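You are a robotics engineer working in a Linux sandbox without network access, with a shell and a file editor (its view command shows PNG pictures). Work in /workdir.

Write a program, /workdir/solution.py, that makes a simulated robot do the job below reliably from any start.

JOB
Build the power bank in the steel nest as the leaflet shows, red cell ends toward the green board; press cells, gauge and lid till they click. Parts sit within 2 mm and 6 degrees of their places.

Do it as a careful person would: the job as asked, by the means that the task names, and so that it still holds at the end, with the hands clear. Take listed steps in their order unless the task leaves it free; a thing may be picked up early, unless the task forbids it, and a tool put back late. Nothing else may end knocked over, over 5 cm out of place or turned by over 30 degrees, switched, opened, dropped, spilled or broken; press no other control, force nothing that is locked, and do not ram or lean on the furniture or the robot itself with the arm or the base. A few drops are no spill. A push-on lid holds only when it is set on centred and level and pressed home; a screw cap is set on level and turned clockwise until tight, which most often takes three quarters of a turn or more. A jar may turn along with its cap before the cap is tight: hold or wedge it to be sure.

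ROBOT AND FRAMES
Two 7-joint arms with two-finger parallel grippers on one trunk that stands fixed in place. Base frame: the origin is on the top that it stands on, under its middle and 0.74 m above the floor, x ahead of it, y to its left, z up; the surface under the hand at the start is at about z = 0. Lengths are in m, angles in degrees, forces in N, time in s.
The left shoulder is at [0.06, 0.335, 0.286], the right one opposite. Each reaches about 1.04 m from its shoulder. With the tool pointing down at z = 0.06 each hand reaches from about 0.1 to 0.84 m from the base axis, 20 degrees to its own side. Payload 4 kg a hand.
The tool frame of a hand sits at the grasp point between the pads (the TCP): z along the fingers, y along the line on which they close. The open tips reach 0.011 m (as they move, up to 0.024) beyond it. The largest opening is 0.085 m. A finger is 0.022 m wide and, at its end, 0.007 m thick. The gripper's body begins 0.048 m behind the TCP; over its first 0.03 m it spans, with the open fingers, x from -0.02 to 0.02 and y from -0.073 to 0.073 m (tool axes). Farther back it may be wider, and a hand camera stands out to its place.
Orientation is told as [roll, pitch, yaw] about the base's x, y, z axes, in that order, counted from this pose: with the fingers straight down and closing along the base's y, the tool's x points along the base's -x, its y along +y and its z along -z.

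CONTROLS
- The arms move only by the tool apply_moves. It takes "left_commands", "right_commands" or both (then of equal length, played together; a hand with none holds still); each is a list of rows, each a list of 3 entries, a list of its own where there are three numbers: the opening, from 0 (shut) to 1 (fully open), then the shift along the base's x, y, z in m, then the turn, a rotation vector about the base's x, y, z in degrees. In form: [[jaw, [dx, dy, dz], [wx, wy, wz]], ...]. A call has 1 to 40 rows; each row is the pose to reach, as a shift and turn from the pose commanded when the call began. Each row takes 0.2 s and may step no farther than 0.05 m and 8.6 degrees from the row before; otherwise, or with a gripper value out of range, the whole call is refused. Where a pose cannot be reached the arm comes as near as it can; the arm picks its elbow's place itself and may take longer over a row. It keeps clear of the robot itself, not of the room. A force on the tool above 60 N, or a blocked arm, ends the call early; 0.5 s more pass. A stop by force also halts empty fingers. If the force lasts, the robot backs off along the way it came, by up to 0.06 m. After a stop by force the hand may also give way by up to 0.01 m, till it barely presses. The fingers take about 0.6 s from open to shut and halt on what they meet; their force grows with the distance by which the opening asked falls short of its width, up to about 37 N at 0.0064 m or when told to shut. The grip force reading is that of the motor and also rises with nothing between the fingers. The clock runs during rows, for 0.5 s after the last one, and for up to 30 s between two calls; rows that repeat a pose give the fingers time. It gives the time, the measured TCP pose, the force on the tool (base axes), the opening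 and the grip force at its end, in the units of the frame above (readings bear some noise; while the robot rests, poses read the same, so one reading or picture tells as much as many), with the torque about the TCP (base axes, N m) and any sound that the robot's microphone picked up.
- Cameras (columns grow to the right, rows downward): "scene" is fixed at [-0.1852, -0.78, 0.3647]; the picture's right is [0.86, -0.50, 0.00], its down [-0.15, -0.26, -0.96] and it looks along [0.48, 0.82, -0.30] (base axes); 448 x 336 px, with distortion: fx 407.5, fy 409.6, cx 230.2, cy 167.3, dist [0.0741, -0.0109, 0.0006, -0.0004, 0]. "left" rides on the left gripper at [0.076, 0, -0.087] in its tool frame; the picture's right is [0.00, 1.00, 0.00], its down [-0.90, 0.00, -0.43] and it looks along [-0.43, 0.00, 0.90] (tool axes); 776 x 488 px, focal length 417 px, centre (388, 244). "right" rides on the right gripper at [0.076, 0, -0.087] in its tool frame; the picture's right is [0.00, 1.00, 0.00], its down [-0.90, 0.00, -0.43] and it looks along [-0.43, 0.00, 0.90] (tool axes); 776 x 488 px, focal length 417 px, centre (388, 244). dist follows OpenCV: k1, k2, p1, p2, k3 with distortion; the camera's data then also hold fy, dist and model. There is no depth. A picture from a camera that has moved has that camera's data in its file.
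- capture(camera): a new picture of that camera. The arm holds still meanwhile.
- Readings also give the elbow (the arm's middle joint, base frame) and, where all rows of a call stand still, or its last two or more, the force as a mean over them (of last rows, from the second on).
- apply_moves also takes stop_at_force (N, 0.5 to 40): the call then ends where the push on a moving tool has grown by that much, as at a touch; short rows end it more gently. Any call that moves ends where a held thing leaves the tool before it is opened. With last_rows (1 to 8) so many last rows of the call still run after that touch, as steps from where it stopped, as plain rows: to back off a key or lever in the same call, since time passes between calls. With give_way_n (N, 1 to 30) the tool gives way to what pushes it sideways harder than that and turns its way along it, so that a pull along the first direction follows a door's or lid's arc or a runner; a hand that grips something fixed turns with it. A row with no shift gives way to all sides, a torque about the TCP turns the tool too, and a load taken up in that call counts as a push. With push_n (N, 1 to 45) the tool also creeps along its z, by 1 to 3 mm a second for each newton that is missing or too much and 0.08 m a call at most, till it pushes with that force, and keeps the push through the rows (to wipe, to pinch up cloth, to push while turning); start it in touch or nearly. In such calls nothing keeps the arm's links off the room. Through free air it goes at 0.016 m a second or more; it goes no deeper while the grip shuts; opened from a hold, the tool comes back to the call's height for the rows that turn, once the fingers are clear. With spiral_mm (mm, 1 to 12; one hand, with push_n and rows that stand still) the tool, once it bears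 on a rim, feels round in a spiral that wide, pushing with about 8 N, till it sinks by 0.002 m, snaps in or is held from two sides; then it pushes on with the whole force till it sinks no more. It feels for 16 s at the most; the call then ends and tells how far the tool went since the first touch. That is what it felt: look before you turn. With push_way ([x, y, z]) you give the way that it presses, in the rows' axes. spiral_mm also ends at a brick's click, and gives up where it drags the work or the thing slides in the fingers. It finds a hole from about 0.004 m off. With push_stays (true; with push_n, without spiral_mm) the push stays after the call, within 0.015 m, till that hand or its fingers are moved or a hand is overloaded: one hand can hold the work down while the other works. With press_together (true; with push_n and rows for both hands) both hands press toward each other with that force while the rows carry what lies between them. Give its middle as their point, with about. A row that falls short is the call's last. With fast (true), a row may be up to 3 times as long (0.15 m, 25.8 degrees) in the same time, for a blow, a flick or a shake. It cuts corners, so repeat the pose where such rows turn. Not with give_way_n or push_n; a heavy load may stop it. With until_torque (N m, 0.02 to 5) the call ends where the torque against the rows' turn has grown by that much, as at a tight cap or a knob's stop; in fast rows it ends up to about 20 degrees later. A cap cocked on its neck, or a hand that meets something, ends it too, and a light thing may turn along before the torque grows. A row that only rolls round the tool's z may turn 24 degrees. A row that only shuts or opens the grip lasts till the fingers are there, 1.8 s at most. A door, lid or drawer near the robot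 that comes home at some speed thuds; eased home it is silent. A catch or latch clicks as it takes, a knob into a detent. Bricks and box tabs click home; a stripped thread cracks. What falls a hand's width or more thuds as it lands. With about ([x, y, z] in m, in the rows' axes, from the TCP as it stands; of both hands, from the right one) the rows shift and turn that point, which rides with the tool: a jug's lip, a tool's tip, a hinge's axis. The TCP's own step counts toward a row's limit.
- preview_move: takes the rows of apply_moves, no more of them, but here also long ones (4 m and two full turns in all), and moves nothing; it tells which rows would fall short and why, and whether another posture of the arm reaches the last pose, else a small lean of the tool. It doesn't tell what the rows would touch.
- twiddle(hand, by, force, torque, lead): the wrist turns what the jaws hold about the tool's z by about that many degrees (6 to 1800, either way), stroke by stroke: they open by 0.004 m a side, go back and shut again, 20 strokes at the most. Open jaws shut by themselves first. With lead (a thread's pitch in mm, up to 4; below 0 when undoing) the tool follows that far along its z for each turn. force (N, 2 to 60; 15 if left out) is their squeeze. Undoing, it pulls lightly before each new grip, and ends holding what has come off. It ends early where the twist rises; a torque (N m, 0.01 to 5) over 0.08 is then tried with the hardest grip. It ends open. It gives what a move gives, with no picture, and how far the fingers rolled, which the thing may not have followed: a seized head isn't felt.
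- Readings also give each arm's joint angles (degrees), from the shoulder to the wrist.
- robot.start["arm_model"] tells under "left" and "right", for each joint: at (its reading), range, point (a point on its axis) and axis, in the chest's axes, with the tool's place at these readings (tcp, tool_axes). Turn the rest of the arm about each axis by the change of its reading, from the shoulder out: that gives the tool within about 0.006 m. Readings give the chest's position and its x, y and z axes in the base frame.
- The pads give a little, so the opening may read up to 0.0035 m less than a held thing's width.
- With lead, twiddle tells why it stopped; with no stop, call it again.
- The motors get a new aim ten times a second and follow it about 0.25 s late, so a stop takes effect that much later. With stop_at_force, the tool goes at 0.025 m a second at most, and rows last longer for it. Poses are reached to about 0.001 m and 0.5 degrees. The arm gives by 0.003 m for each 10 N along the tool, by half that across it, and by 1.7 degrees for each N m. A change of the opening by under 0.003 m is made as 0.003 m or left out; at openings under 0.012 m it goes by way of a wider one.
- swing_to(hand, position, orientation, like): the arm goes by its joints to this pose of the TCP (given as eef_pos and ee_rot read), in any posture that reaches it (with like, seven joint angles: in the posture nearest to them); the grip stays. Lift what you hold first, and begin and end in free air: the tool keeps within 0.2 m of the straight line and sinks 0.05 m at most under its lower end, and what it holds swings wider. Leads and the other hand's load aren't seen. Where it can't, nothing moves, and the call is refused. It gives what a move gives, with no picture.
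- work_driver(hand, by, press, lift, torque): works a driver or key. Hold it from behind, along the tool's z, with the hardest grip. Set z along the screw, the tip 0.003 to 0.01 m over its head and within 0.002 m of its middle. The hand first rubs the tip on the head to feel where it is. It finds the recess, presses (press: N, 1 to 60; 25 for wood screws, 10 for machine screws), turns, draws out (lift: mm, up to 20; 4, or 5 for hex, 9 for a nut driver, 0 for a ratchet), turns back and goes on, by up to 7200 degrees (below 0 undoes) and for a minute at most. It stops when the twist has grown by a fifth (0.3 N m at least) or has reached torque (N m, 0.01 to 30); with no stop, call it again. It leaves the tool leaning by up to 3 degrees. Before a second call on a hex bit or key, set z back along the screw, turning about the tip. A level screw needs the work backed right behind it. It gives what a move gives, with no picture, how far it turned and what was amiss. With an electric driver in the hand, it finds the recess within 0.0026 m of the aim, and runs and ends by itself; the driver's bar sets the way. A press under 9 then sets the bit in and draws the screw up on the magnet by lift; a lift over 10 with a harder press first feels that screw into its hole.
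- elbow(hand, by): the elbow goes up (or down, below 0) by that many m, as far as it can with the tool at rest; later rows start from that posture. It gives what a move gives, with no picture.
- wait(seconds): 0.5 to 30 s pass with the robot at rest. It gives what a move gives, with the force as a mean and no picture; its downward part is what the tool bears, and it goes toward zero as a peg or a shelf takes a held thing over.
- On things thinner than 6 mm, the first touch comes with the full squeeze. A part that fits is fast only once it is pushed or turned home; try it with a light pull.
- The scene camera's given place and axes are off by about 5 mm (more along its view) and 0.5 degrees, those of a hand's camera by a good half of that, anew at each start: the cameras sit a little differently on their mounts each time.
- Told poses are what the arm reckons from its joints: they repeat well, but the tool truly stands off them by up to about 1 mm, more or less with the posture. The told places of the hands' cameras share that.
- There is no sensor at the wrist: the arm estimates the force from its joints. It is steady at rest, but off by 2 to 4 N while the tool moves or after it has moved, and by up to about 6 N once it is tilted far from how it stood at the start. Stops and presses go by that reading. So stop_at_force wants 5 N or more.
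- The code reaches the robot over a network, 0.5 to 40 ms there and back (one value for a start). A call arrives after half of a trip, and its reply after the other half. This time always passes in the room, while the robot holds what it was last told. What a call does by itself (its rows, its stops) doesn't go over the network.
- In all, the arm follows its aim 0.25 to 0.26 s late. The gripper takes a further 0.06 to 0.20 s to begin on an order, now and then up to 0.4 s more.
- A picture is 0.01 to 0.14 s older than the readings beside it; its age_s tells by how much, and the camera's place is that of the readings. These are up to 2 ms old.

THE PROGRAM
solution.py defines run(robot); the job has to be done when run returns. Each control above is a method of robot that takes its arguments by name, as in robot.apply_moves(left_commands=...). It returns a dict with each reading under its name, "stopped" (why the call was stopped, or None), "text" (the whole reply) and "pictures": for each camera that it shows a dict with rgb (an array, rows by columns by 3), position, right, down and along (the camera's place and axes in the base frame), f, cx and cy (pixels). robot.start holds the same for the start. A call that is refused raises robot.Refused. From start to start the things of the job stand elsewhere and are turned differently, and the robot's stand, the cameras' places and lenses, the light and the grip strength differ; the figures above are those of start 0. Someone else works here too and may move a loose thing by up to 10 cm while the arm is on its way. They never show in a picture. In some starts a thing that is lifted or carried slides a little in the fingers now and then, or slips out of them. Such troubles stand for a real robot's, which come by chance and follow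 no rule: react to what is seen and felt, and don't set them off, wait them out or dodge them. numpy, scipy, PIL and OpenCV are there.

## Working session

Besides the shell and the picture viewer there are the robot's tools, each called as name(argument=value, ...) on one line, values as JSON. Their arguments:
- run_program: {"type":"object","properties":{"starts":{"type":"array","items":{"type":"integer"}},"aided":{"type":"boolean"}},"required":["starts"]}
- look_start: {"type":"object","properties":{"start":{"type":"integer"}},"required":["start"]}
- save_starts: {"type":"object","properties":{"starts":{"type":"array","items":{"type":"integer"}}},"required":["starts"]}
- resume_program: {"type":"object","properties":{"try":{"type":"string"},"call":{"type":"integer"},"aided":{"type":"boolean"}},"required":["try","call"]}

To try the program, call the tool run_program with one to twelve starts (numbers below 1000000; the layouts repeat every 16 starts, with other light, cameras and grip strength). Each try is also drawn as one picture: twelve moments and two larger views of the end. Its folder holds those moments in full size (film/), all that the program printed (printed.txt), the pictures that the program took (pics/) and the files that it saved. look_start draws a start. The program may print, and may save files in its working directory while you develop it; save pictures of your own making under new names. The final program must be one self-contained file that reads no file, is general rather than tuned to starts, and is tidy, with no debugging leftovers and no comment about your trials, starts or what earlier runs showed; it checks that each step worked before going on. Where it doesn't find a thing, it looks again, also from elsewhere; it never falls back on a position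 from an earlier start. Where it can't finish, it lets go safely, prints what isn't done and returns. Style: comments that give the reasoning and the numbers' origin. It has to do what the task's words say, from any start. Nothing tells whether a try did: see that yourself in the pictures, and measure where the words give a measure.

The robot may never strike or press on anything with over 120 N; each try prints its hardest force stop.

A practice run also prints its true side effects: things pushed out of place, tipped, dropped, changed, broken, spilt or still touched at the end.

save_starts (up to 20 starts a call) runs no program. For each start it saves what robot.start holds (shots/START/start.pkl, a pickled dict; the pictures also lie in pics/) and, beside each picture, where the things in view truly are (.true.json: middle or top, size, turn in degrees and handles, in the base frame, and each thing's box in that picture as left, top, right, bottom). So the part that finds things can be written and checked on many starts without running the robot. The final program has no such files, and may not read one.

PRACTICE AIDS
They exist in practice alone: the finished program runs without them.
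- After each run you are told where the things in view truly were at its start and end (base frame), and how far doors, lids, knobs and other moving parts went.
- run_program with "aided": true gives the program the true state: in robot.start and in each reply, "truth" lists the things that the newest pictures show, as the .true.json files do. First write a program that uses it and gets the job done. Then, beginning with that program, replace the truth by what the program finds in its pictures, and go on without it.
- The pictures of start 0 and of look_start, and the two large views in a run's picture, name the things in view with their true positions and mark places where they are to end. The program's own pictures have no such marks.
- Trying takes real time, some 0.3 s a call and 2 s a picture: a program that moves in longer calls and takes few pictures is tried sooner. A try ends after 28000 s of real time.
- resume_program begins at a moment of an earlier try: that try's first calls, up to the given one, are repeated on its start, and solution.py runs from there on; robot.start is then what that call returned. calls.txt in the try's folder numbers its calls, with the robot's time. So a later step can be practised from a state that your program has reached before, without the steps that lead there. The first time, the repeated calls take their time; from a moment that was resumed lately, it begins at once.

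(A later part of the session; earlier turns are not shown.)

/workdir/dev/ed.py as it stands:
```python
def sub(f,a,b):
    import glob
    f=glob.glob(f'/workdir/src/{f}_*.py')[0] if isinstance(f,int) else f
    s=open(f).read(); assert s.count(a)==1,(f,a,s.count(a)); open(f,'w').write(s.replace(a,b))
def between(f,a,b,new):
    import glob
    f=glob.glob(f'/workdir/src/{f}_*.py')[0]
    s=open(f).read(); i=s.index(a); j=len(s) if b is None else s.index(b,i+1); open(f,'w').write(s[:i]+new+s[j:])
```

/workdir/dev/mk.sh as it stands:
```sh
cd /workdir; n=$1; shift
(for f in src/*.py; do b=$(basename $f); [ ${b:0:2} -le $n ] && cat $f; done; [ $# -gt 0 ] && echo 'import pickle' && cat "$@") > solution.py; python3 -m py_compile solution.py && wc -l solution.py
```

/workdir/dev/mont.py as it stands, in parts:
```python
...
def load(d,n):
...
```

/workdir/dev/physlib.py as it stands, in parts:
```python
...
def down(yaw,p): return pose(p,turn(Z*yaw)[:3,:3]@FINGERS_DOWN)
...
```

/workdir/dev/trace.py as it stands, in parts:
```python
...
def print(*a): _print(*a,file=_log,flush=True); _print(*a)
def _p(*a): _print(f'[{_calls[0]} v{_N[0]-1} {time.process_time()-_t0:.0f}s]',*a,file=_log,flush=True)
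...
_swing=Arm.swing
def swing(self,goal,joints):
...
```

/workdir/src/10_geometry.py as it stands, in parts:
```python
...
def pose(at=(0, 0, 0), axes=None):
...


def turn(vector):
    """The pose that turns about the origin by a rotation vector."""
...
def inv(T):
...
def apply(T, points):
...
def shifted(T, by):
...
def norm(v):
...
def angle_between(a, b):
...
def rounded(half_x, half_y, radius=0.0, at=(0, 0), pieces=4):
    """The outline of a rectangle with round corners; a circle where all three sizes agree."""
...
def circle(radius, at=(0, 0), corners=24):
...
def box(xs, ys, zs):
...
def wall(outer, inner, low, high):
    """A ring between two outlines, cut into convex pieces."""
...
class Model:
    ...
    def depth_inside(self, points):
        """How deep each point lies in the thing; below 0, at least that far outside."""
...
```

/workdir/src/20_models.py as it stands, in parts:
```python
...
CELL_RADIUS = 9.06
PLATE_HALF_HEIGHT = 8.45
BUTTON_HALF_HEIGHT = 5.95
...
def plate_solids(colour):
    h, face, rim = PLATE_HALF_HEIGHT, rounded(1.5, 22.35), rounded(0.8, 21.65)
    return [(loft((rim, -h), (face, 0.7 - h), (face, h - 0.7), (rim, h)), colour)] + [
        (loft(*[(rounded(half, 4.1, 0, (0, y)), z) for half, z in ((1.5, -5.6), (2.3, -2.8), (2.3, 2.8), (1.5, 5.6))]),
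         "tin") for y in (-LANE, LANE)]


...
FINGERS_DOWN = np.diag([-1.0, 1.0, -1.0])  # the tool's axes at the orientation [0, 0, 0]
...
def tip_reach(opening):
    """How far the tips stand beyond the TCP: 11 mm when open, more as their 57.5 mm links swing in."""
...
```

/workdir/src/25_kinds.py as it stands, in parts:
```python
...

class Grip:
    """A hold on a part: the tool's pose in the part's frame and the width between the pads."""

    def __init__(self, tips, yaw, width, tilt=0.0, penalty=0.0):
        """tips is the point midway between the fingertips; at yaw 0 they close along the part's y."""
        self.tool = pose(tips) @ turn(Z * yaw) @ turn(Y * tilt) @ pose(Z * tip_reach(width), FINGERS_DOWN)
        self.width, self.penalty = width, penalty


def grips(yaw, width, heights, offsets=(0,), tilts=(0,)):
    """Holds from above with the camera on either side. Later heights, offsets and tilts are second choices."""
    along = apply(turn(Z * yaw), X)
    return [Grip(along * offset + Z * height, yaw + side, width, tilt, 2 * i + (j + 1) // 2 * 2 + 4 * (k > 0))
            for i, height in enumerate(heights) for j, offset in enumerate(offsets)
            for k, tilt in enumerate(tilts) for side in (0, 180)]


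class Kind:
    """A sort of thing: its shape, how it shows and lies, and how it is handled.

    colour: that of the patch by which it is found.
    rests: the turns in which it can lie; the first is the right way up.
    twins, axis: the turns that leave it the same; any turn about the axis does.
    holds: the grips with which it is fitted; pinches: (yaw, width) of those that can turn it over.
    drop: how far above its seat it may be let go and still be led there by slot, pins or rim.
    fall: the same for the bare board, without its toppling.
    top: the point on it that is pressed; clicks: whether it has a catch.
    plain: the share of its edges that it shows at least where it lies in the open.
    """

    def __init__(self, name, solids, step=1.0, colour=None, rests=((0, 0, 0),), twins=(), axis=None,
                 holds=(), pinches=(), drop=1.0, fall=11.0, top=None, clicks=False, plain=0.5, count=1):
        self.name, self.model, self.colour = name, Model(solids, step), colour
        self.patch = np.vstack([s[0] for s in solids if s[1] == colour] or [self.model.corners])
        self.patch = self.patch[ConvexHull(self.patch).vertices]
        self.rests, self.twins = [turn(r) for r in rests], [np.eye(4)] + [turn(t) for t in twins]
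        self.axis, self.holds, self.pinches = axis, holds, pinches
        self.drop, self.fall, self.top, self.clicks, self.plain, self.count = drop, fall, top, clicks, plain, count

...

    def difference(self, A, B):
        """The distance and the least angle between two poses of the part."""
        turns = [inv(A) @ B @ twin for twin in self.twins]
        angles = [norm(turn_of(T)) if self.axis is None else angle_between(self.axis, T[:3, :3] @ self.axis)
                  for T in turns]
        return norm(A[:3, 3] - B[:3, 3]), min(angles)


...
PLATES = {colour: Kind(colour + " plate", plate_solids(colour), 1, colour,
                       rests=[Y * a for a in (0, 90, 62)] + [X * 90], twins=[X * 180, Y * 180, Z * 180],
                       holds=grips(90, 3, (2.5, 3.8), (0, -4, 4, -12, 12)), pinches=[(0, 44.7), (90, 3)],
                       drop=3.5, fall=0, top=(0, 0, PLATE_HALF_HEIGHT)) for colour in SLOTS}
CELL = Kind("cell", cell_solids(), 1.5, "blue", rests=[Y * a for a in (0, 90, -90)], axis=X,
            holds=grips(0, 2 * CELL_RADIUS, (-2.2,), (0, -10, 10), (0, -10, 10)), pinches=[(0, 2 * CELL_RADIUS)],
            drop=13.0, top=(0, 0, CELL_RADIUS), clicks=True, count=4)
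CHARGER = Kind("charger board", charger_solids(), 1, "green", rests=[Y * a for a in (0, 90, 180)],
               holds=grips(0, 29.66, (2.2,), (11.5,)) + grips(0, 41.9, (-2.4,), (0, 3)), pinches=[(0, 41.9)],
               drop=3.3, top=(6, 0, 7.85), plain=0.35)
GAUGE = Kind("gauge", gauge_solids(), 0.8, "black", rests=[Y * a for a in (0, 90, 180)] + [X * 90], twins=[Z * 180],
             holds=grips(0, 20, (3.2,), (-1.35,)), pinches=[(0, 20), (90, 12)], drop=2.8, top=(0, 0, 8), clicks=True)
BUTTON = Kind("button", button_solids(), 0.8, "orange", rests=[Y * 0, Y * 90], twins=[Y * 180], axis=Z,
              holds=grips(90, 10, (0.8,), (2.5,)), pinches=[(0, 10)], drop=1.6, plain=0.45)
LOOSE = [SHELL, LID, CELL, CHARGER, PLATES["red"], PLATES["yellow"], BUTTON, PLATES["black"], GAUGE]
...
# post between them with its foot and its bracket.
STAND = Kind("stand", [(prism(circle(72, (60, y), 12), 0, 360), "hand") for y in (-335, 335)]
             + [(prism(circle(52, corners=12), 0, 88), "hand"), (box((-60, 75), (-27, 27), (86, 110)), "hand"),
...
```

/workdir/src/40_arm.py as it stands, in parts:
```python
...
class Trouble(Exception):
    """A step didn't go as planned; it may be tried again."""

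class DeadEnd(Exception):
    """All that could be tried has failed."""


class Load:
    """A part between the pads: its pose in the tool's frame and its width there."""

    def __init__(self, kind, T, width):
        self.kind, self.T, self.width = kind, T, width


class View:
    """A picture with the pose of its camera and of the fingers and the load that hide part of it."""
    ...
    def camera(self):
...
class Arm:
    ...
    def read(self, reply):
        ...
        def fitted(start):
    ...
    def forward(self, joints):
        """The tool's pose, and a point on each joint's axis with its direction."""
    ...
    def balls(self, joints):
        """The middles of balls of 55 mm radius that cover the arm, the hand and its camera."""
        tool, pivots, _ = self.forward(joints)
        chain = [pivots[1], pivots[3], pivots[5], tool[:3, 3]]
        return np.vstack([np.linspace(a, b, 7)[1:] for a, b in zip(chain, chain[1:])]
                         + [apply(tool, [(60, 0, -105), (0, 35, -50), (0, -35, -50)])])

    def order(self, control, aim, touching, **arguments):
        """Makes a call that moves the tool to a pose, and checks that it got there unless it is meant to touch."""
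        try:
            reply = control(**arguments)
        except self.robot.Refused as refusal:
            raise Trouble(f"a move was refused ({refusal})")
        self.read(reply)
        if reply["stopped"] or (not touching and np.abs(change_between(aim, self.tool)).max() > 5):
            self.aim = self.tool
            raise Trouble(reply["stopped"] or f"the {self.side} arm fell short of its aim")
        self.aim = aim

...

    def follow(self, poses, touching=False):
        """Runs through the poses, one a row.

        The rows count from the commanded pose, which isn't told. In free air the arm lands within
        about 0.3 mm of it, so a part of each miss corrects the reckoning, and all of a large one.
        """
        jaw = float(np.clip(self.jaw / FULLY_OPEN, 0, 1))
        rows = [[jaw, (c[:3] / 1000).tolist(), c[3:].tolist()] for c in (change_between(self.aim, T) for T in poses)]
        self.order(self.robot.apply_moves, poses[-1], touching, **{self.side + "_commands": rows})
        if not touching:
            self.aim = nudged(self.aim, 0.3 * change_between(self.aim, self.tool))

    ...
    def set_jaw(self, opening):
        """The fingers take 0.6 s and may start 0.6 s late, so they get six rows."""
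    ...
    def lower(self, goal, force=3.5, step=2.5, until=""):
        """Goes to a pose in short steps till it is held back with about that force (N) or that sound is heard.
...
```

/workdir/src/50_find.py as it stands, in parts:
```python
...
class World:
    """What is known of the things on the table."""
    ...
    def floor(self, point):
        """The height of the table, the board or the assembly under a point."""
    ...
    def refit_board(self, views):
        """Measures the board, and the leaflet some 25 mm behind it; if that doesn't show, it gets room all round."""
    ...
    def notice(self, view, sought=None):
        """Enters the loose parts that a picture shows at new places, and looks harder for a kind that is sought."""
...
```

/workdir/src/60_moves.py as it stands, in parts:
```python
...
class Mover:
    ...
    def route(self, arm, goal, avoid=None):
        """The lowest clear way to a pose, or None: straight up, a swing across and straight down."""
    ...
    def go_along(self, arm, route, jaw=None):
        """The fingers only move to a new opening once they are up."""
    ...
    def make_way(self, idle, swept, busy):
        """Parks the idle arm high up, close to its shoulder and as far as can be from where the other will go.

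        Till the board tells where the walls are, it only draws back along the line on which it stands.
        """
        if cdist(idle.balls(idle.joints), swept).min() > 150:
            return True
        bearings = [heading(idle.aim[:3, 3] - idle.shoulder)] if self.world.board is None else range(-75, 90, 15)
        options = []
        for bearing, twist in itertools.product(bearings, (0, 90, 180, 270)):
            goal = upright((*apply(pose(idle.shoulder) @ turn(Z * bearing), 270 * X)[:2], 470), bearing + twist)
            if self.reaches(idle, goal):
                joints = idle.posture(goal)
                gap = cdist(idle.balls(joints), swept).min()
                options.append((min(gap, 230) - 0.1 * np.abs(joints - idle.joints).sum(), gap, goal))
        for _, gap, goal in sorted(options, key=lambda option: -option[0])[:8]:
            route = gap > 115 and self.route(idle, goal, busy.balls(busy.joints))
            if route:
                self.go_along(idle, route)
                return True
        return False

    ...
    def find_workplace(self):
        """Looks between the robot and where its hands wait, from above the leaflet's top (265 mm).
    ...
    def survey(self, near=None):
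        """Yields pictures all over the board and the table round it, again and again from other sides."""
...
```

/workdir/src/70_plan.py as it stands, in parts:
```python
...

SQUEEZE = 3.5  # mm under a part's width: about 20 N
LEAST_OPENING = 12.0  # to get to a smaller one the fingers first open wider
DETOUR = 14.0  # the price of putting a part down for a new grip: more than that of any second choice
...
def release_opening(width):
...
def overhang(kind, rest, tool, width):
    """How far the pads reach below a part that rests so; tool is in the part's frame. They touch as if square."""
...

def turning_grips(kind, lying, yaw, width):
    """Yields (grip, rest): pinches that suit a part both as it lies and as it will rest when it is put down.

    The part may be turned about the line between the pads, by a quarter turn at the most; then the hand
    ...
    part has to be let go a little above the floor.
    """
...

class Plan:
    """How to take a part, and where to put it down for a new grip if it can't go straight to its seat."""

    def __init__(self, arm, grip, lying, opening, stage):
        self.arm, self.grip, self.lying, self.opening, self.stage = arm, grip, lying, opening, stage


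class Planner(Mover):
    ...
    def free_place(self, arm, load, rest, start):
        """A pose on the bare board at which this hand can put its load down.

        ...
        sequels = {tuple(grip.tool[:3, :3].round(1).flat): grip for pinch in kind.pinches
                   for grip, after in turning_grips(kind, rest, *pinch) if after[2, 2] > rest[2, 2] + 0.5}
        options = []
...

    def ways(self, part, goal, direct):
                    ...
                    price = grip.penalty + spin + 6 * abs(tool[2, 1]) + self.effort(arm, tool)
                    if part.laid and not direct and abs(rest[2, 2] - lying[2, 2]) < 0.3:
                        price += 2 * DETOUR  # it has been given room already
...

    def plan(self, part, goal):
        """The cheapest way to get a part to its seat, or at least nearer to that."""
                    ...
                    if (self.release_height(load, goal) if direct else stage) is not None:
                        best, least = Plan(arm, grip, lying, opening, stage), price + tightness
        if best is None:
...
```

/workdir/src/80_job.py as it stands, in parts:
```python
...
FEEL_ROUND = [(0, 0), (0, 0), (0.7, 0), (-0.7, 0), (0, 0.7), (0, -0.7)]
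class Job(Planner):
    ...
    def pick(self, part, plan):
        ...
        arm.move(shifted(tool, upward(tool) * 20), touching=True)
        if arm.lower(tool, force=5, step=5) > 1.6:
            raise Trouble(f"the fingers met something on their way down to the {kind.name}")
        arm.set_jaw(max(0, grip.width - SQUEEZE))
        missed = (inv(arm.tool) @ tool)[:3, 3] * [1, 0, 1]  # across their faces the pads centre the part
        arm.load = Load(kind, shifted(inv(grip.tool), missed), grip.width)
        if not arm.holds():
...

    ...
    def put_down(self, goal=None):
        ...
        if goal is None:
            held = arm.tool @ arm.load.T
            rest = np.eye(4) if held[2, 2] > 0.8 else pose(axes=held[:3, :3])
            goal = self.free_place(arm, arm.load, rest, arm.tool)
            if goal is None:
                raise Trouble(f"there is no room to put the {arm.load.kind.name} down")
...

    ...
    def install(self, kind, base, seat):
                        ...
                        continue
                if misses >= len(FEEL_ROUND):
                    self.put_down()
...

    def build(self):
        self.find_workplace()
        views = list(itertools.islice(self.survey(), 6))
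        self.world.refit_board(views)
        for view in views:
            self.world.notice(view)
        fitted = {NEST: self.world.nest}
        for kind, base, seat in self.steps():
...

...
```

```bash
cd /workdir; cat dev/x_flat.py; ls -d runs/02[7-9]*; for d in runs/028* runs/029*; do echo $d; head -c 2500 $d/printed.txt; done; cat dev/res.sh dev/lg.sh dev/sum.sh
```

```text
def EXPERIMENT(job):
    np.set_printoptions(precision=2,suppress=True,linewidth=170)
    K=PLATES['red']; job.world.things.remove(job.world.loose([K])[0]); job.last_seen=np.array([212,-124,10.]); part=job.find(K,np.eye(4)); job.inspect(part); _print(part.T[:3,3])
    for tilt,raised,squeeze in VARIANTS:
      try:
        # the part's frame with its flat side up
        lying=max((T for T in K.alike(part.T) if T[2,0]>0),key=lambda T:T[:3,2]@WAY)
        t=90-tilt; g0=Grip((0,0,0),0,44.7,t); on=turn(Y*t)
        zc=6.0 if tilt else 0
        best=None
        for spot in box(np.arange(-14,14,.1),(0,),np.arange(-14,14,.2)):
            g=Grip(spot,0,44.7,t) if False else None
        low=overhang(K,lying,g0.tool,44.7)
        tool=shifted(lying@g0.tool,Z*(low+raised))
        if tilt:
            pads=apply(tool,box((-11,11),(0,),(tip_reach(44.7),))); A=pads[np.argmin(pads[:,2])]
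            back=unit(-tool[:3,2]*[1,1,0]); want=lying[:3,3]+back*ALONG
            tool=shifted(tool,(want-A)*[1,1,0])
        arm=job.arms[0]
        if not job.reaches(arm,tool): tool=tool@turn(Z*180)
        rel=inv(lying)@tool
        job.travel(arm,shifted(tool,Z*38),FULLY_OPEN)
        fit=job.world.measure([arm.look()],K,lying,(3,3,.25,.5,.5,5),[part],reach=20); tool=fit.T@rel; part.T=fit.T
        tr=_true(K,fit.T)
        arm.jaw=58.7; arm.move(shifted(tool,Z*26)); arm.set_jaw(58.7); arm.move(shifted(tool,Z*12),touching=True)
        short=arm.lower(tool,force=8,step=6); z0=arm.tool[2,3]
        res=[]
        try:
            arm.set_jaw(44.7-squeeze); res+=[arm.opening,arm.tool[2,3]-z0,arm.force[2]]
            arm.move(shifted(tool,Z*6),step=3,touching=True); res+=[arm.opening]
            arm.move(shifted(tool,Z*1.5),step=3,touching=True); res+=[arm.opening]
        except Trouble as e: res+=[-1]
        _print((tilt,raised,squeeze),'short',round(short,2),np.array(res),tr[8:28])
        arm.set_jaw(60); arm.move(shifted(tool,Z*30),touching=True)
      except Trouble as e: _print((tilt,raised,squeeze),e)
      job.forgive()
WAY=Y; ALONG=-5
VARIANTS=[(0,0.5,3.5),(0,-0.4,3.5),(0,-1.5,3.5),(0,0.5,1.2),(0,-0.4,1.2),(0,-1.5,1.2),(0,0.5,7),(0,-0.4,7),(0,1.2,2),(0,0,2),(55,0.5,3.5),(55,-0.4,3.5),(55,-1.5,3.5),(55,0.5,1.5),(55,-0.4,1.5),(55,-0.4,7)]
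runs/027_start3
runs/028_start13
runs/029_start13
runs/028_start13
[ 213.31 -124.4     9.98]
(0, 0.5, 3.5) short -0.0 [45.2  0.1  3.1 45.2 45.2]  [-0.4  0.1 -0.3] ya
(0, -0.4, 3.5) short 0.1 [45.2  0.   1.9 45.2 45.2]  [-0.6  0.1 -0.4] ya
(0, -1.5, 3.5) short 0.34 [45.2  0.3  4.5 45.2 45.2]  [-0.4 -0.1 -0.5] ya
(0, 0.5, 1.2) short 0.26 [44.8  0.   1.4 44.8 44.8]  [-0.5 -0.5 -0.6] ya
(0, -0.4, 1.2) short 0.25 [45.2  0.1  1.8 45.2 45.2]  [-0.5 -0.1 -0.6] ya
(0, -1.5, 1.2) short 0.43 [45.2  0.2  4.9 45.2 45.2]  [-0.3 -0.4 -0.6] ya
(0, 0.5, 7) short -0.54 [38.   3.2  5.5 38.  38. ]  [-0.3 -0.4 -0.6] ya
(0, -0.4, 7) short -0.08 [45.2  0.   1.4 45.2 45.2]  [ 0.2  0.2 -0.6] ya
(0, 1.2, 2) short -0.13 [-1]  [ 0.4  0.2 -0.6] ya
(0, 0, 2) short 0.03 [45.2  0.1  0.9 45.2 45.2]  [-0.5 -0.1 -0.6] ya
(55, 0.5, 3.5) short 4.96 [41.2  0.3  4.9 41.2 41.2]  [-0.9 -0.  -0.2] ya
(55, -0.4, 3.5) short 4.83 [41.2 -0.2  6.  41.2 41.2]  [-0.7  0.1 -0. ] ya
(55, -1.5, 3.5) a move was refused (it found no way there; nothing moved)
(55, 0.5, 1.5) a move was refused (it found no way there; nothing moved)
(55, -0.4, 1.5) a move was refused (it found no way there; nothing moved)
(55, -0.4, 7) a move was refused (it found no way there; nothing moved)
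runs/029_start13
[ 47.   59.2  -1.5  67.1 -36.2  95.5 -37.3] [[   0.6   -0.    -0.8  219.6]
 [  -0.    -1.     0.  -124. ]
 [  -0.8   -0.    -0.6  137. ]
 [   0.     0.     0.     1. ]] [-12.8  -5.3   2.9  81.6   0.4 103.7   0.8] 331.41841172737537 100.81549740408406
ok [ 47.   58.5  -1.6  67.1 -36.2  96.2 -37.8] [-0.7 -0.  -1.6  0.1  1.  -0.5 -0.7]
ok [ 47.   58.5  -1.6  67.  -36.2  96.2 -37.8] [-0.7 -0.  -1.6 -0.   1.  -0.5 -0.7]
ok [ 47.   58.5  -1.6  67.  -36.2  96.2 -37.8] [-0.7 -0.  -1.6 -0.   1.  -0.5 -0.7]
ok [ 46.9  56.7  -1.8  66.4 -36.3  98.  -39.4] [-0.8  0.  -1.8 -0.1  1.1 -0.5 -0.9]
ok [ 47.5  54.3  -0.6  65.4 -37.4 101.  -40.9] [-0.2 -0.  -0.6 -0.   0.4 -0.2 -0.3]
ok [ 47.4  53.6  -0.7  64.9 -37.5 102.  -41.8] [-0.3 -0.  -0.7 -0.1  0.4 -0.1 -0.4]
ok [ 47.4  56.8  -0.8  66.4 -37.   98.4 -38.9] [-0.3  0.1 -0.8 -0.1  0.4 -0.1 -0.4]
ok [ 47.3  58.6  -0.9  66.9 -36.7  96.5 -37.5] [-0.4  0.1 -0.9 -0.1  0.5 -0.2 -0.4]
# res.sh RUN CALL [STEPS] [extra file]
cd /workdir; bash dev/mk.sh 99 dev/hooks.py dev/trace.py $4 >/dev/null
echo "RESUME='/workdir/runs/$1/state$(printf %04d $2).pkl'; STEPS=${3:-99}" >> solution.py
# lg.sh RUN from to n
grep -v ' ref \|fits\|load 8' /workdir/runs/$1/log.txt | awk "/$2/,/$3/" | sed -E 's/ +/ /g; s/0000000000+[0-9]//g; s/\{[^}]*\}//; s/in nest \[[^]]*\] \[[^]]*\]//; s/; the commanded.*//; s/ [0-9]+s\]/]/; s/F \[[^]]*\]//' | grep -v '!! stopped' | cut -c1-140 | head -${4:-30}
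for d in "$@"; do for r in /workdir/runs/$d*; do echo "== $(basename $r) $(grep -c DONE $r/log.txt) done, $(wc -l < $r/calls.txt) calls"; grep -E '^[A-Za-z]|!!|stage \[' $r/log.txt | sed -E 's/ +/ /g' | cut -c1-150 | head -${N:-12}; done; done
```

```bash
cd /workdir; cat dev/trace.py dev/hooks.py dev/plantest.py; cat dev/show.py
```

```text
# development tracing
import functools
_t0=time.process_time(); _calls=[0]
def _wrap(cls,name,post):
    f=getattr(cls,name)
    @functools.wraps(f)
    def g(self,*a,**k):
        r=f(self,*a,**k); post(self,r,*a,**k); return r
    setattr(cls,name,g)
_log=open('log.txt','w'); _print=print
def print(*a): _print(*a,file=_log,flush=True); _print(*a)
def _p(*a): _print(f'[{_calls[0]} v{_N[0]-1} {time.process_time()-_t0:.0f}s]',*a,file=_log,flush=True)
def _count(self,r,reply):
    if self.side=='left' or reply.get('time',0)>0: pass
    Arm.reply=reply
PREVIEW_COUNTS=1
class _Robot:
    def __init__(s,r): s._r=r
    def __getattr__(s,n):
        f=getattr(s._r,n)
        if n in('apply_moves','capture','elbow','swing_to','wait'):
            def g(*a,**k):
                r=f(*a,**k); _calls[0]+=1
                if n=='capture': TRUTH['t']=r.get('truth')
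                if r.get('stopped') or (r.get('heard') and 'snap' not in str(r['heard'])): _p('!!',r.get('stopped'),r.get('heard'))
                return r
            return g
        if n=='preview_move':
            def g(*a,**k):
                r=f(*a,**k); _calls[0]+=PREVIEW_COUNTS
                if 'short' in r['text']: _p('!! preview',r['text'][:200])
                return r
            return g
        return f
_NAMES={'shell':'power bank shell','lid':'power bank lid','cell':'round cell','gauge':'charge gauge','button':'push button'}
def _true(kind,T,frame=np.eye(4)):
    c=apply(T,(kind.model.low+kind.model.high)/2); n=_NAMES.get(kind.name,kind.name.replace(' plate',' contact plate'))
    m=[t for t in TRUTH.get('t') or [] if t['name']==n]
    if not m: return ''
    t=min(m,key=lambda t:norm(1000*np.array(t['centre'])-c))
    return f"true-est {((1000*np.array(t['centre'])-c)@frame[:3,:3]).round(1)} yaw {t['yaw']} tilt {t['tilt']}"
def _measure(self,fit,views,kind,T,spread,but=(),reach=16,frame=None,riders=()):
    if any(isinstance(b,Load) for b in but): _p('   load',reach,round(fit.share,2),fit.x,round(fit.doubt[:3].max(),2),_true(kind,fit.T,views[0].tool) if reach>8 else '')
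    elif kind is NEST or reach==4: _p('   ref',kind.name,round(fit.share,2),fit.x)
    elif kind in (SHEET,BOARD): _p('  ',kind.name,round(fit.share,2),int(fit.length),fit.x)
    elif reach==10: _p('   last look',round(fit.share,2),fit.x)
_wrap(World,'measure',_measure)
def _review(self,r,views,part):
    b=inv(self.nest.T)@part.T
    _p('seen',part.kind.name,'at',part.T[:3,3].round(1),'in nest',b[:3,3],turn_of(b).round(1),views[0].arm.side,_true(part.kind,part.T))
_wrap(World,'review',_review)
_wrap(World,'good_fits',lambda s,r,views,kind,poses,*a:len(views)>1 and _p('   fits',len(poses),[(int(f.score),float(round(f.share,2)),round(angle_between(f.T[:3,2],Z))) for f in sorted(r,key=lambda f:-f.score)[:5]]))
_wrap(Planner,'plan',lambda s,r,part,goal:_p('plan',r.arm.side,'w',r.grip.width,'pen',round(r.grip.penalty,1),'open',r.opening,'yaw',round(yaw_of(r.lying@r.grip.tool)),'tilt',round(angle_between((r.lying@r.grip.tool)[:3,2],-Z)),'stage',None if r.stage is None else r.stage[:3,3]))
_wrap(Arm,'lower',lambda s,r,goal,*a,**k:_p('   lower',a,k,'short',round(r,2),'F',s.force,'open',s.opening,s.heard))
_wrap(Job,'pick',lambda s,r,part,plan:_p('picked',plan.arm.opening,plan.arm.joints[2]))
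_install=Job.install
def install(self,kind,base,seat):
    pickle.dump(dict(things=[(t.kind.name,t.T,None if t.base is None else self.world.things.index(t.base),t.credit) for t in self.world.things],arms=[(a.aim,a.jaw,a.mount) for a in self.arms],active=self.arms.index(self.active)),open(f'state{_calls[0]:04d}.pkl','wb'))
    _p('=====',kind.name); part=_install(self,kind,base,seat); _p('DONE',kind.name); return part
Job.install=install
_run=run
RESUME=None
def run(robot):
    if RESUME is None:
        pickle.dump(dict(robot.start),open('start.pkl','wb')); return _run(_Robot(robot))
    import os
    now=robot.start; r=_Robot(robot); r.start=pickle.load(open(os.path.dirname(RESUME)+'/start.pkl','rb'))
    pickle.dump(r.start,open('start.pkl','wb')); _calls[0]=int(RESUME[-8:-4])
    job=Job(r); s=pickle.load(open(RESUME,'rb')); K={k.name:k for k in LOOSE+[NEST,BOARD,TABLE,LEAFLET,STAND,SHEET]}
    w=job.world; w.things=[Thing(K[n],T) for n,T,b,c in s['things']]
    for t,(n,T,b,c) in zip(w.things,s['things']):
        t.credit=c; t.base=None if b is None else w.things[b]
        if t.base is not None: t.seat=inv(t.base.T)@t.T if t.kind not in(SHELL,CHARGER) else pose(Z*8) if t.kind is SHELL else pose((74,0,11.7))
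        if t.kind is NEST: w.nest=t
        if t.kind is BOARD: w.board=t
        if t.kind is STAND: w.stand=t
    for a,(aim,jaw,mount) in zip(job.arms,s['arms']):
        a.read(now); a.aim,a.jaw,a.mount=aim,jaw,mount
        if np.abs(change_between(a.aim,a.tool)).max()>3: a.aim,a.jaw=a.tool,a.opening
        if np.abs(change_between(a.first_tool,a.tool)).max()>30: a.open_views*=5
    job.active=job.arms[s['active']]
    if 'EXPERIMENT' in globals(): return EXPERIMENT(job)
    fitted={t.kind:t for t in w.assembly()}
    try:
        for kind,base,seat in list(job.steps())[len(w.assembly())-1:][:STEPS]:
            job.last_seen=None; fitted[kind]=job.install(kind,fitted[base],seat)
    except (Trouble,DeadEnd) as t: print('NOT DONE',t)
    job.stand_clear()
STEPS=99
_swing=Arm.swing
def swing(self,goal,joints):
    before=self.joints; z0=self.aim[:3,3]
    try: _swing(self,goal,joints)
    except Trouble as t:
        if 'refused' in str(t): _p('!! refused',self.side,before.round(),joints.round(),z0.round(),goal[:3,3].round(),'other',[a.joints.round() for a in ARMS if a is not self][0])
        raise
    if np.abs(self.joints-joints).max()>15: _p('!! posture',self.side,self.joints.round(),joints.round())
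Arm.swing=swing
ARMS=[]; _wrap(Arm,'__init__',lambda s,*a:ARMS.append(s))
import time
np.set_printoptions(precision=2,suppress=True,linewidth=170)
_look=Arm.look; _N=[0]; TRUTH={}
def _save(v):
    d={k:x for k,x in v.__dict__.items() if k not in('arm','load')}; d.update(rgb=v.rgb.astype(np.uint8),mount=v.arm.mount,side=v.arm.side,held=None if v.load is None else (v.load.kind.name,v.load.T,v.load.width))
    v.n=_N[0]; pickle.dump(d,open(f'v{_N[0]:03d}.pkl','wb')); _N[0]+=1
def look(self):
    v=_look(self); _save(v); return v
Arm.look=look
exec(open('/workdir/dev/show.py').read())
def job_of(d,f):
    r=types.SimpleNamespace(start=pickle.load(open(d+'/start.pkl','rb')))
    Arm.calibrate=lambda s,v:None
    j=Job(r); j.world=state(f); s=pickle.load(open(f,'rb'))
    for a,(aim,jaw,mount) in zip(j.arms,s['arms']): a.aim,a.jaw,a.mount=aim,jaw,mount
    j.active=j.arms[s['active']]; return j
def say(j,part,goal):
    t=time.time()
    try:
        r=j.plan(part,goal); T=r.lying@r.grip.tool
        print(part.kind.name,apply(inv(j.world.board.T),part.T[:3,3]).round(),r.arm.side,'w',r.grip.width,'pen',round(r.grip.penalty,1),'open',r.opening,'yaw',round(yaw_of(T)),'tilt',round(angle_between(T[:3,2],-Z)),'stage',None if r.stage is None else (r.stage[:3,3].round(),round(angle_between(r.stage[:3,2],Z))),'tight',round(j.approach(part,T,r.grip.width)[0],1),f'{time.time()-t:.1f}s')
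    except Trouble as e: print(part.kind.name,apply(inv(j.world.board.T),part.T[:3,3]).round(),e,f'{time.time()-t:.1f}s')
def why(j,part,goal,direct=True,n=12):
    for price,arm,grip,lying,rest in sorted(j.ways(part,goal,direct),key=lambda o:o[0])[:n]:
        T=lying@grip.tool; G=shifted(T,upward(T)*38); hb=hand_bulk(T,grip.width)
        hit=sorted((round(j.world.clearance(hb,[part],only=[t.kind]),1),t.kind.name) for t in j.world.things if t is not part)[:2]
        print(round(price,1),arm.side,'yaw',round(yaw_of(T)),'tilt',round(angle_between(T[:3,2],-Z)),'ik',arm.posture(T) is not None,arm.posture(goal@grip.tool) is not None,'room',round(j.world.clearance(hand_bulk(G,FULLY_OPEN),only=(LEAFLET,STAND)),1),'app',np.round(j.approach(part,T,grip.width),1),[(float(a),b) for a,b in hit])
exec(open('/workdir/dev/lib.py').read()); exec(source(99))
import time,types
np.set_printoptions(precision=2,suppress=True,linewidth=170)
KINDS={k.name:k for k in LOOSE+[NEST,BOARD,TABLE,LEAFLET,STAND]}
def loadv(f,mount=None):
    v=View.__new__(View); v.__dict__.update(pickle.load(open(f,'rb'))); v.rgb=v.rgb.astype(np.float32)
    v.arm=types.SimpleNamespace(mount=v.mount if mount is None else mount,side=v.side)
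    h=getattr(v,'held',None); v.load=None if h is None else Load(KINDS[h[0]],h[1],h[2]); return v
def loadrun(d):
    vs=[loadv(f) for f in sorted(glob.glob(d+'/v[0-9]*.pkl'))]
    last={v.side:v.mount for v in vs}
    for v in vs: v.arm.mount=last[v.side]
    return vs
def cropv(v,P,half,out=400,gain=1.3):
    q=apply(inv(v.camera),P); u=project(v,q); r=half*v.focal/q[2]; s=out/(2*r)
    return np.clip(cv2.warpAffine(v.rgb,np.array([[-s,0,out/2+s*u[0]],[0,-s,out/2+s*u[1]]]),(out,out),flags=cv2.INTER_CUBIC)*gain,0,255).astype(np.uint8)
NAMES={'power bank shell':'shell','black contact plate':'black plate','yellow contact plate':'yellow plate','red contact plate':'red plate','charger board':'charger board','push button':'button','round cell':'cell','charge gauge':'gauge','power bank lid':'lid','assembly nest':'nest','battery job board':'job board'}
def truth(start):
    out=[]
    for f in glob.glob(f'/workdir/shots/{start%16}/pics/*.true.json'):
        d=json.load(open(f)); d=d if isinstance(d,list) else d.get('things',d)
        for t in d:
            n=NAMES.get(t['name']); p=1000*np.array(t.get('centre',(0,0,0)))
            if n and not any(o[0]==n and norm(o[1]-p)<3 for o in out): out.append((n,p,(t.get('yaw'),t.get('tilt'))))
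    return out
def centre(t): return apply(t.T,(t.kind.model.low+t.kind.model.high)/2)
def world_of(d):
    s=pickle.load(open(d+'/world.pkl','rb')); w=World(); w.board=w.add(BOARD,s['board']); w.add(TABLE,s['board']); w.add(LEAFLET,s['board']); w.nest=w.add(NEST,s['nest']); return w,s['first']
def state(f):
    s=pickle.load(open(f,'rb')); w=World(); w.things=[Thing(KINDS[n],T) for n,T,b,c in s['things']]
    for t,(n,T,b,c) in zip(w.things,s['things']):
        t.credit=c; t.base=None if b is None else w.things[b]
        if t.base is not None: t.seat=inv(t.base.T)@t.T if t.kind not in(SHELL,CHARGER) else pose(Z*8) if t.kind is SHELL else pose((74,0,11.7))
        if t.kind is NEST: w.nest=t
        if t.kind is BOARD: w.board=t
        if t.kind is STAND: w.stand=t
    return w
def vv(d,*ns): return [loadv(f'{d}/v{n:03d}.pkl') for n in ns]
def edgeim(fit,k,P,half,out=400,gain=1.0):
    e=fit.edges[k]; v=e.view; m=fit._moved(fit.x)[k]; gap,q=e.match(m,0.8); im=cropv(v,P,half,out,gain).copy()
    c=apply(inv(v.camera),P); u=project(v,c); s=out/(2*half*v.focal/c[2])
    for p,f,cr in zip(e.pixels+m[:,None]*e.across,q,e.crease):
        cv2.circle(im,tuple(int(x) for x in out/2-s*(p-u)),1 if cr else 2,(0,255,0) if f>0.5 else (255,255,0) if f>0.2 else (0,120,255),-1)
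    return im
def save(ims,cols=None):
    from PIL import Image
    cols=cols or len(ims); ims=ims+[ims[0]*0]*(-len(ims)%cols)
    Image.fromarray(np.vstack([np.hstack(ims[i:i+cols]) for i in range(0,len(ims),cols)])).save('/workdir/pics/m.png')
```

View /workdir/pics/m.png

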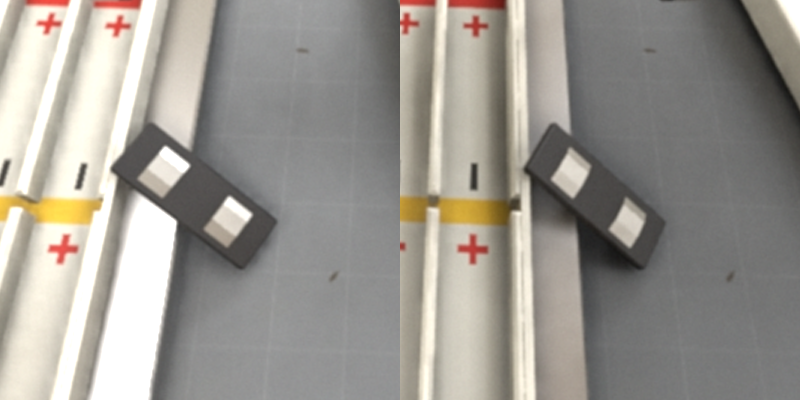

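```bash
cd /workdir; cp -r src src_ctx5; cat > /tmp/e1.py <<'EOF'
exec(open('/workdir/dev/ed.py').read())
# ---- grips along three axes
between(25,'class Grip:','class Kind:','''class Grip:
    """A hold on a part: the tool's pose in the part's frame and the width between the pads."""

    def __init__(self, tips, width, tilt=0.0, penalty=0.0, grounded=False):
        """tips is a frame midway between the fingertips, which come down its z and close along its y.

        A grounded grip is made with the tips on whatever the part lies on.
        """
        self.tool = tips @ turn(Y * tilt) @ pose(Z * tip_reach(width), FINGERS_DOWN)
        self.width, self.penalty, self.grounded = width, penalty, grounded


def grips(yaw, width, heights, offsets=(0,), tilts=(0,)):
    """Holds from above with the camera on either side. Later heights, offsets and tilts are second choices."""
    return [Grip(turn(Z * yaw) @ pose((offset, 0, height)) @ turn(Z * side), width, tilt,
                 2 * i + (j + 1) // 2 * 2 + 4 * (k > 0))
            for i, height in enumerate(heights) for j, offset in enumerate(offsets)
            for k, tilt in enumerate(tilts) for side in (0, 180)]


''')
sub(25,"    holds: the grips with which it is fitted; pinches: (yaw, width) of those that can turn it over.\n",
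"    holds: the grips with which it is fitted.\n    pinches: (axis, width) of the ways in which it can be taken to turn it over or to give it room.\n")
sub(25,"pinches=[(0, 44.7), (90, 3)],\n                       drop=3.5","\n                       pinches=[(Y, 44.7), (X, 3), (Z, 2 * PLATE_HALF_HEIGHT)], drop=3.5")
sub(25,"(0, -4, 4, -12, 12)), \n","(0, -4, 4, -12, 12)),\n")
sub(25,"drop=3.5, fall=0, top=(0, 0, PLATE_HALF_HEIGHT))","drop=3.5, fall=0,\n                       top=(0, 0, PLATE_HALF_HEIGHT))")
sub(25,"(0, -10, 10), (0, -10, 10)), pinches=[(0, 2 * CELL_RADIUS)],\n            drop","(0, -10, 10), (0, -10, 10)),\n            pinches=[(Y, 2 * CELL_RADIUS), (X, 65)], drop")
sub(25,", pinches=[(0, 41.9)],\n               drop",",\n               pinches=[(Y, 41.9), (X, 30.9)], drop")
sub(25,", pinches=[(0, 20), (90, 12)], drop=2.8",", pinches=[(Y, 20), (X, 12), (Z, 8)],\n             drop=2.8")
sub(25,"pinches=[(0, 10)]","pinches=[(Y, 10), (Z, 2 * BUTTON_HALF_HEIGHT)]")
sub(25,"circle(72, (60, y), 12), 0, 360)","circle(72, (60, y), 12), 0, 430)")
sub(25,'''    def difference(self''','''    def lean(self, T):
        """How far from the right way up the part is at this pose."""
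        if self.axis is X:
            return abs(90 - angle_between(T[2, :3], X))
        return min(angle_between((T @ twin)[2, :3], Z) for twin in self.twins)

    def difference(self''')
between(70,'def turning_grips','class Plan:','''def turning_grips(kind, lying, axis, width):
    """Yields (grip, rest): pinches that suit a part both as it lies and as it will rest when it is put down.

    The part may be turned about the line between the pads, by a quarter turn at the most; then the hand
    leans to one side before and to the other after it. Without a turn, a lean keeps the hand off the
    leaflet. The pads should cover much of the part, but one of their corners is low each time, so a small
    part has to be let go a little above the floor.
    """
    model = kind.model
    frame = pose(axis * (model.low + model.high) / 2) @ turn(np.cross(Y, axis) * 90)
    up = (lying @ frame)[2, :3]
    if abs(up[1]) > 0.45:
        return
    now = np.degrees(np.arctan2(up[0], up[2]))
    grid = box(np.arange(-45, 45, 0.6), (0,), np.arange(-45, 45, 0.6))
    contact = grid[model.depth_inside(apply(frame, grid + Y * (width / 2 - 0.3))) > 0]
    spots = contact.mean(0) + box(np.arange(-14, 14, 0.4), (0,), np.arange(-14, 14, 0.4))
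    contact = np.random.default_rng(0).permutation(contact)[:150]
    off = spots - spots.mean(0)
    for then in (a for a in (0, 90, -90, 180, -180) if abs(now - a) < 115):
        rest = turn(Y * -then) @ inv(frame)
        extent, left = np.ptp(apply(rest, model.corners), axis=0), kind.lean(rest)
        if left > kind.lean(lying) + 45 or (left > 45 and extent.argmax() == 2):  # it isn't stood on end
            continue
        for lean in (0, -10, 10, -16, 16) if abs(now - then) > 45 else (0, -22, 22):
            tilt = (now + then) / 2 + lean
            on_pad = (contact - spots[:, None]) @ turn(Y * tilt)[:3, :3]
            cover = np.clip(np.minimum(11 - np.abs(on_pad[..., 0]), on_pad[..., 2]), 0, 3).mean(1)
            before, after = [overhang(kind, T, Grip(frame, width, tilt).tool, width) - spots @ (T @ frame)[2, :3]
                             for T in (lying, rest)]
            fall = np.maximum(0, after + 0.8)
            price = 2 / (cover + 1e-6) ** 1.5 + 0.1 * fall + 0.02 * abs(lean) + 2 * DETOUR * left / 90
            allowed = kind.fall if left < 45 else Kind.LOW_FALL  # what isn't upright can't topple any further
            # For a thin part the pads have to touch the floor. Other choices keep farther off it,
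            # or have the part toward either edge of the pads.
            for raised, pull in itertools.product((0, 1, 2, 3.5), (0, -1, 1)):
                fit = np.flatnonzero((before < 0.2 - raised) & (fall <= allowed) & (cover > 0.08))
                if len(fit):
                    best = fit[np.argmin((price + 0.004 * norm(off) + 0.1 * pull * off @ turn(Y * now)[:3, 0])[fit])]
                    for side in (1, -1):
                        yield Grip(frame @ pose(spots[best]) @ turn(Z * (90 - 90 * side)), width, side * tilt,
                                   price[best] + abs(pull), grounded=before[best] > -0.8), rest


''')
sub(70,"Kind.LOW_FALL","LOW_FALL")
sub(25,"class Grip:","LOW_FALL = 11.0  # mm: as far as a corner of the pads can stand out beyond a part; it does no harm\n\n\nclass Grip:")
sub(25,"drop=1.0, fall=11.0,","drop=1.0, fall=LOW_FALL,")
sub(70,"SQUEEZE = 3.5  # mm under a part's width: about 20 N","SQUEEZE = 3.0  # mm under a part's width: about 20 N; squeezed harder, the pads ride up off a low part")
sub(70,'''    def __init__(self, arm, grip, lying, opening, stage):
        self.arm, self.grip, self.lying, self.opening, self.stage = arm, grip, lying, opening, stage''',
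'''    def __init__(self, arm, grip, lying, opening, rest, stage):
        self.arm, self.grip, self.lying, self.opening, self.rest, self.stage = arm, grip, lying, opening, rest, stage''')
sub(70,"Plan(arm, grip, lying, opening, stage), price","Plan(arm, grip, lying, opening, rest, stage), price")
sub(70,"if part.laid and not direct and abs(rest[2, 2] - lying[2, 2]) < 0.3:","if part.laid and not direct and abs(kind.lean(rest) - kind.lean(lying)) < 20:")
sub(70,"if after[2, 2] > rest[2, 2] + 0.5}","if kind.lean(after) < kind.lean(rest) - 45}")
# ---- load keeps its rest
sub(40,'''    """A part between the pads: its pose in the tool's frame and its width there."""

    def __init__(self, kind, T, width):
        self.kind, self.T, self.width = kind, T, width''','''    """A part between the pads: its pose in the tool's frame and its width there.

    rest is the turn in which it is to be put down, if it can't go to its seat in this grip.
    """

    def __init__(self, kind, T, width, rest=None):
        self.kind, self.T, self.width, self.rest = kind, T, width, rest''')
sub(80,"shifted(inv(grip.tool), missed), grip.width)","shifted(inv(grip.tool), missed), grip.width, plan.rest)")
sub(80,'''            held = arm.tool @ arm.load.T
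            rest = np.eye(4) if held[2, 2] > 0.8 else pose(axes=held[:3, :3])
            goal = self.free_place(arm, arm.load, rest, arm.tool)
''','''            goal = self.free_place(arm, arm.load, np.eye(4) if arm.load.rest is None else arm.load.rest, arm.tool)
''')
sub(80,"if misses >= len(FEEL_ROUND):","if self.active.load.rest is not None or misses >= len(FEEL_ROUND):")
sub(80,'''        if arm.lower(tool, force=5, step=5) > 1.6:
            raise Trouble(f"the fingers met something on their way down to the {kind.name}")
''','''        if arm.lower(shifted(tool, Z * 1.2 * grip.grounded), force=5, step=5) > 1.6:
            raise Trouble(f"the fingers met something on their way down to the {kind.name}")
        if grip.grounded:  # the tips go deeper as they close, so the floor is felt with them nearly closed
            arm.set_jaw(min(plan.opening, release_opening(grip.width)))
            arm.lower(shifted(tool, -Z * 2), force=2.2, step=0.8)
''')
# ---- swings in halves
sub(40,'''class DeadEnd(''','''class Refusal(Trouble):
    """The robot wouldn't make a move; it hasn't stirred."""


class DeadEnd(''')
sub(40,'raise Trouble(f"a move was refused ({refusal})")','raise Refusal(f"a move was refused ({refusal})")')
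between(40,'    def swing(self','    def follow(','''    def swing(self, goal, joints, halvings=3):
        """A long move by the joints. Along straight rows the elbow would drift sideways, and could meet a wall.

        The tool has to keep near the straight line in one swing, so a wide one is made in halves.
        """
        angles = Rotation.from_matrix(goal[:3, :3] @ FINGERS_DOWN).as_euler("xyz", degrees=True)
        try:
            self.order(self.robot.swing_to, goal, False, hand=self.side, position=(goal[:3, 3] / 1000).tolist(),
                       orientation=angles.tolist(), like=joints.tolist())
        except Refusal:
            if not halvings:
                raise
            middle = (self.joints + joints) / 2
            self.swing(self.forward(middle)[0], middle, halvings - 1)
            self.swing(goal, joints, halvings - 1)

''')
# ---- make way
sub(40,'''        """The middles of balls of 55 mm radius that cover the arm, the hand and its camera."""''','''        """The middles of balls of 55 mm radius that cover the hand, its camera and the arm beyond its column."""''')
sub(40,"(0, -35, -50)])])","(0, -35, -50)])])[1:]")
sub(60,'''        if cdist(idle.balls(idle.joints), swept).min() > 150:
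            return True
''','''        present = cdist(idle.balls(idle.joints), swept).min()
        if present > 150:
            return True
''')
sub(60,"route = gap > 115 and self.route(idle, goal, busy.balls(busy.joints))","route = gap > max(115, present + 5) and self.route(idle, goal, busy.balls(busy.joints))")
sub(60,'''                self.go_along(idle, route)
                return True
        return False''','''                self.go_along(idle, route)
                return True
        return present > 115''')
# ---- plate model
sub(20,"rounded(1.5, 22.35), rounded(0.8, 21.65)","rounded(1.5, 22.35, 0.7, pieces=1), rounded(0.8, 21.65)")
sub(20,"((1.5, -5.6), (2.3, -2.8), (2.3, 2.8), (1.5, 5.6))","((1.5, -5.6), (2, -2.8), (2, 2.8), (1.5, 5.6))")
# ---- bearings with retries
sub(80,'''    def build(self):
        self.find_workplace()
        views = list(itertools.islice(self.survey(), 6))
        self.world.refit_board(views)
        for view in views:
            self.world.notice(view)
''','''    def look_round(self):
        """Finds the board, the nest and the leaflet, and the parts that six pictures of the board show."""
        for _ in range(3):
            try:
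                self.find_workplace()
                views = list(itertools.islice(self.survey(), 6))
                self.world.refit_board(views)
                for view in views:
                    self.world.notice(view)
                return
            except Trouble as trouble:
                print(f"looking round: {trouble}")
                self.world = World()
        raise DeadEnd("the workplace wasn't found")

    def build(self):
        self.look_round()
''')
sub('dev/trace.py','''def swing(self,goal,joints):
    before=self.joints; z0=self.aim[:3,3]
    try: _swing(self,goal,joints)''','''def swing(self,goal,joints,h=3):
    before=self.joints; z0=self.aim[:3,3]
    if h==2: _p('   half swing',z0.round(),goal[:3,3].round())
    try: _swing(self,goal,joints,h)''')
sub('dev/trace.py',"if 'refused' in str(t): _p(","if 'refused' in str(t) and h==3: _p(")
sub('dev/trace.py',"'w',r.grip.width,'pen'","'w',r.grip.width,'G'*bool(r.grip.grounded),'pen'")
EOF
python3 /tmp/e1.py && bash dev/mk.sh 99 dev/hooks.py dev/trace.py; cat > /tmp/t.py <<'EOF'
exec(open('/workdir/dev/plantest.py').read())
for name,T in (('flat',turn(Y*90)),('end',turn(X*90))):
    for pinch in PLATES['red'].pinches:
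        g=[(round(gr.penalty,1),round(angle_between((T@gr.tool)[:3,2],-Z)),round(PLATES['red'].lean(r)),gr.grounded) for gr,r in turning_grips(PLATES['red'],T,*pinch)]
        best={}
        for p,a,l,gd in g:
            if (a,l) not in best or p<best[(a,l)][0]: best[(a,l)]=(float(p),bool(gd))
        print(name,pinch,len(g),best)
for K,Ts in ((BUTTON,[Y*90]),(GAUGE,[Y*90,Y*180,X*90]),(CHARGER,[Y*180,Y*90]),(CELL,[Y*0,Y*90])):
  for v in Ts:
    T=turn(v)
    for pinch in K.pinches:
        g=[(round(gr.penalty,1),round(angle_between((T@gr.tool)[:3,2],-Z)),round(K.lean(r)),gr.grounded) for gr,r in turning_grips(K,T,*pinch)]
        best={}
        for p,a,l,gd in g:
            if l not in best or p<best[l][0]: best[l]=(float(p),a,bool(gd))
        print(K.name,v,pinch,len(g),best)
EOF
export OMP_NUM_THREADS=1; python3 /tmp/t.py
```

```text
1904 solution.py
flat (array([0., 1., 0.]), 44.7) 66 {(45, 0): (63.7, True), (55, 0): (29.8, True), (61, 0): (18.3, True), (0, 90): (28.8, True), (22, 90): (39.4, True)}
flat (array([1., 0., 0.]), 3) 0 {}
flat (array([0., 0., 1.]), 16.9) 30 {(0, 90): (30.2, True), (22, 90): (61.5, True)}
end (array([0., 1., 0.]), 44.7) 0 {}
end (array([1., 0., 0.]), 3) 240 {(45, 0): (2.1, False), (35, 0): (2.2, False), (55, 0): (2.2, False), (29, 0): (2.1, False), (61, 0): (2.3, False)}
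end (array([0., 0., 1.]), 16.9) 120 {(45, 90): (30.3, False), (55, 90): (30.4, False), (35, 90): (30.4, False), (61, 90): (30.4, False), (29, 90): (30.3, False)}
button [ 0. 90.  0.] (array([0., 1., 0.]), 10) 312 {0: (1.9, 45, True), 90: (28.4, 0, False)}
button [ 0. 90.  0.] (array([0., 0., 1.]), 11.9) 312 {90: (28.5, 0, True)}
gauge [ 0. 90.  0.] (array([0., 1., 0.]), 20) 192 {0: (1.8, 45, True), 90: (28.5, 0, True)}
gauge [ 0. 90.  0.] (array([1., 0., 0.]), 12) 0 {}
gauge [ 0. 90.  0.] (array([0., 0., 1.]), 8) 72 {90: (28.5, 0, True)}
gauge [  0. 180.   0.] (array([0., 1., 0.]), 20) 192 {90: (30.4, 45, True), 180: (56.6, 0, True)}
gauge [  0. 180.   0.] (array([1., 0., 0.]), 12) 72 {180: (56.6, 0, True)}
gauge [  0. 180.   0.] (array([0., 0., 1.]), 8) 0 {}
gauge [90.  0.  0.] (array([0., 1., 0.]), 20) 0 {}
gauge [90.  0.  0.] (array([1., 0., 0.]), 12) 120 {0: (1.5, 45, True)}
gauge [90.  0.  0.] (array([0., 0., 1.]), 8) 120 {90: (29.3, 45, True)}
charger board [  0. 180.   0.] (array([0., 1., 0.]), 41.9) 192 {90: (29.7, 29, True), 180: (56.7, 0, False)}
charger board [  0. 180.   0.] (array([1., 0., 0.]), 30.9) 72 {180: (57.3, 0, True)}
charger board [ 0. 90.  0.] (array([0., 1., 0.]), 41.9) 192 {0: (2.0, 45, False), 90: (28.4, 0, False)}
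charger board [ 0. 90.  0.] (array([1., 0., 0.]), 30.9) 0 {}
cell [0. 0. 0.] (array([0., 1., 0.]), 18.12) 72 {0: (2.4, 0, False)}
cell [0. 0. 0.] (array([1., 0., 0.]), 65) 312 {0: (0.4, 0, False)}
cell [ 0. 90.  0.] (array([0., 1., 0.]), 18.12) 240 {0: (2.2, 29, False)}
cell [ 0. 90.  0.] (array([1., 0., 0.]), 65) 0 {}
```

```bash
cd /workdir; cat > /tmp/e2.py <<'EOF'
exec(open('/workdir/dev/ed.py').read())
sub(70,'''            price = 2 / (cover + 1e-6) ** 1.5 + 0.1 * fall + 0.02 * abs(lean) + 2 * DETOUR * left / 90
''','''            grounded = before > -0.8
            price = 2 / (cover + 1e-6) ** 1.5 + grounded + 0.1 * fall + 0.02 * abs(lean) + 2 * DETOUR * left / 90
''')
sub(70,"grounded=before[best] > -0.8)","grounded[best])")
EOF
python3 /tmp/e2.py && bash dev/mk.sh 99 dev/hooks.py dev/trace.py
```

```text
1905 solution.py
```

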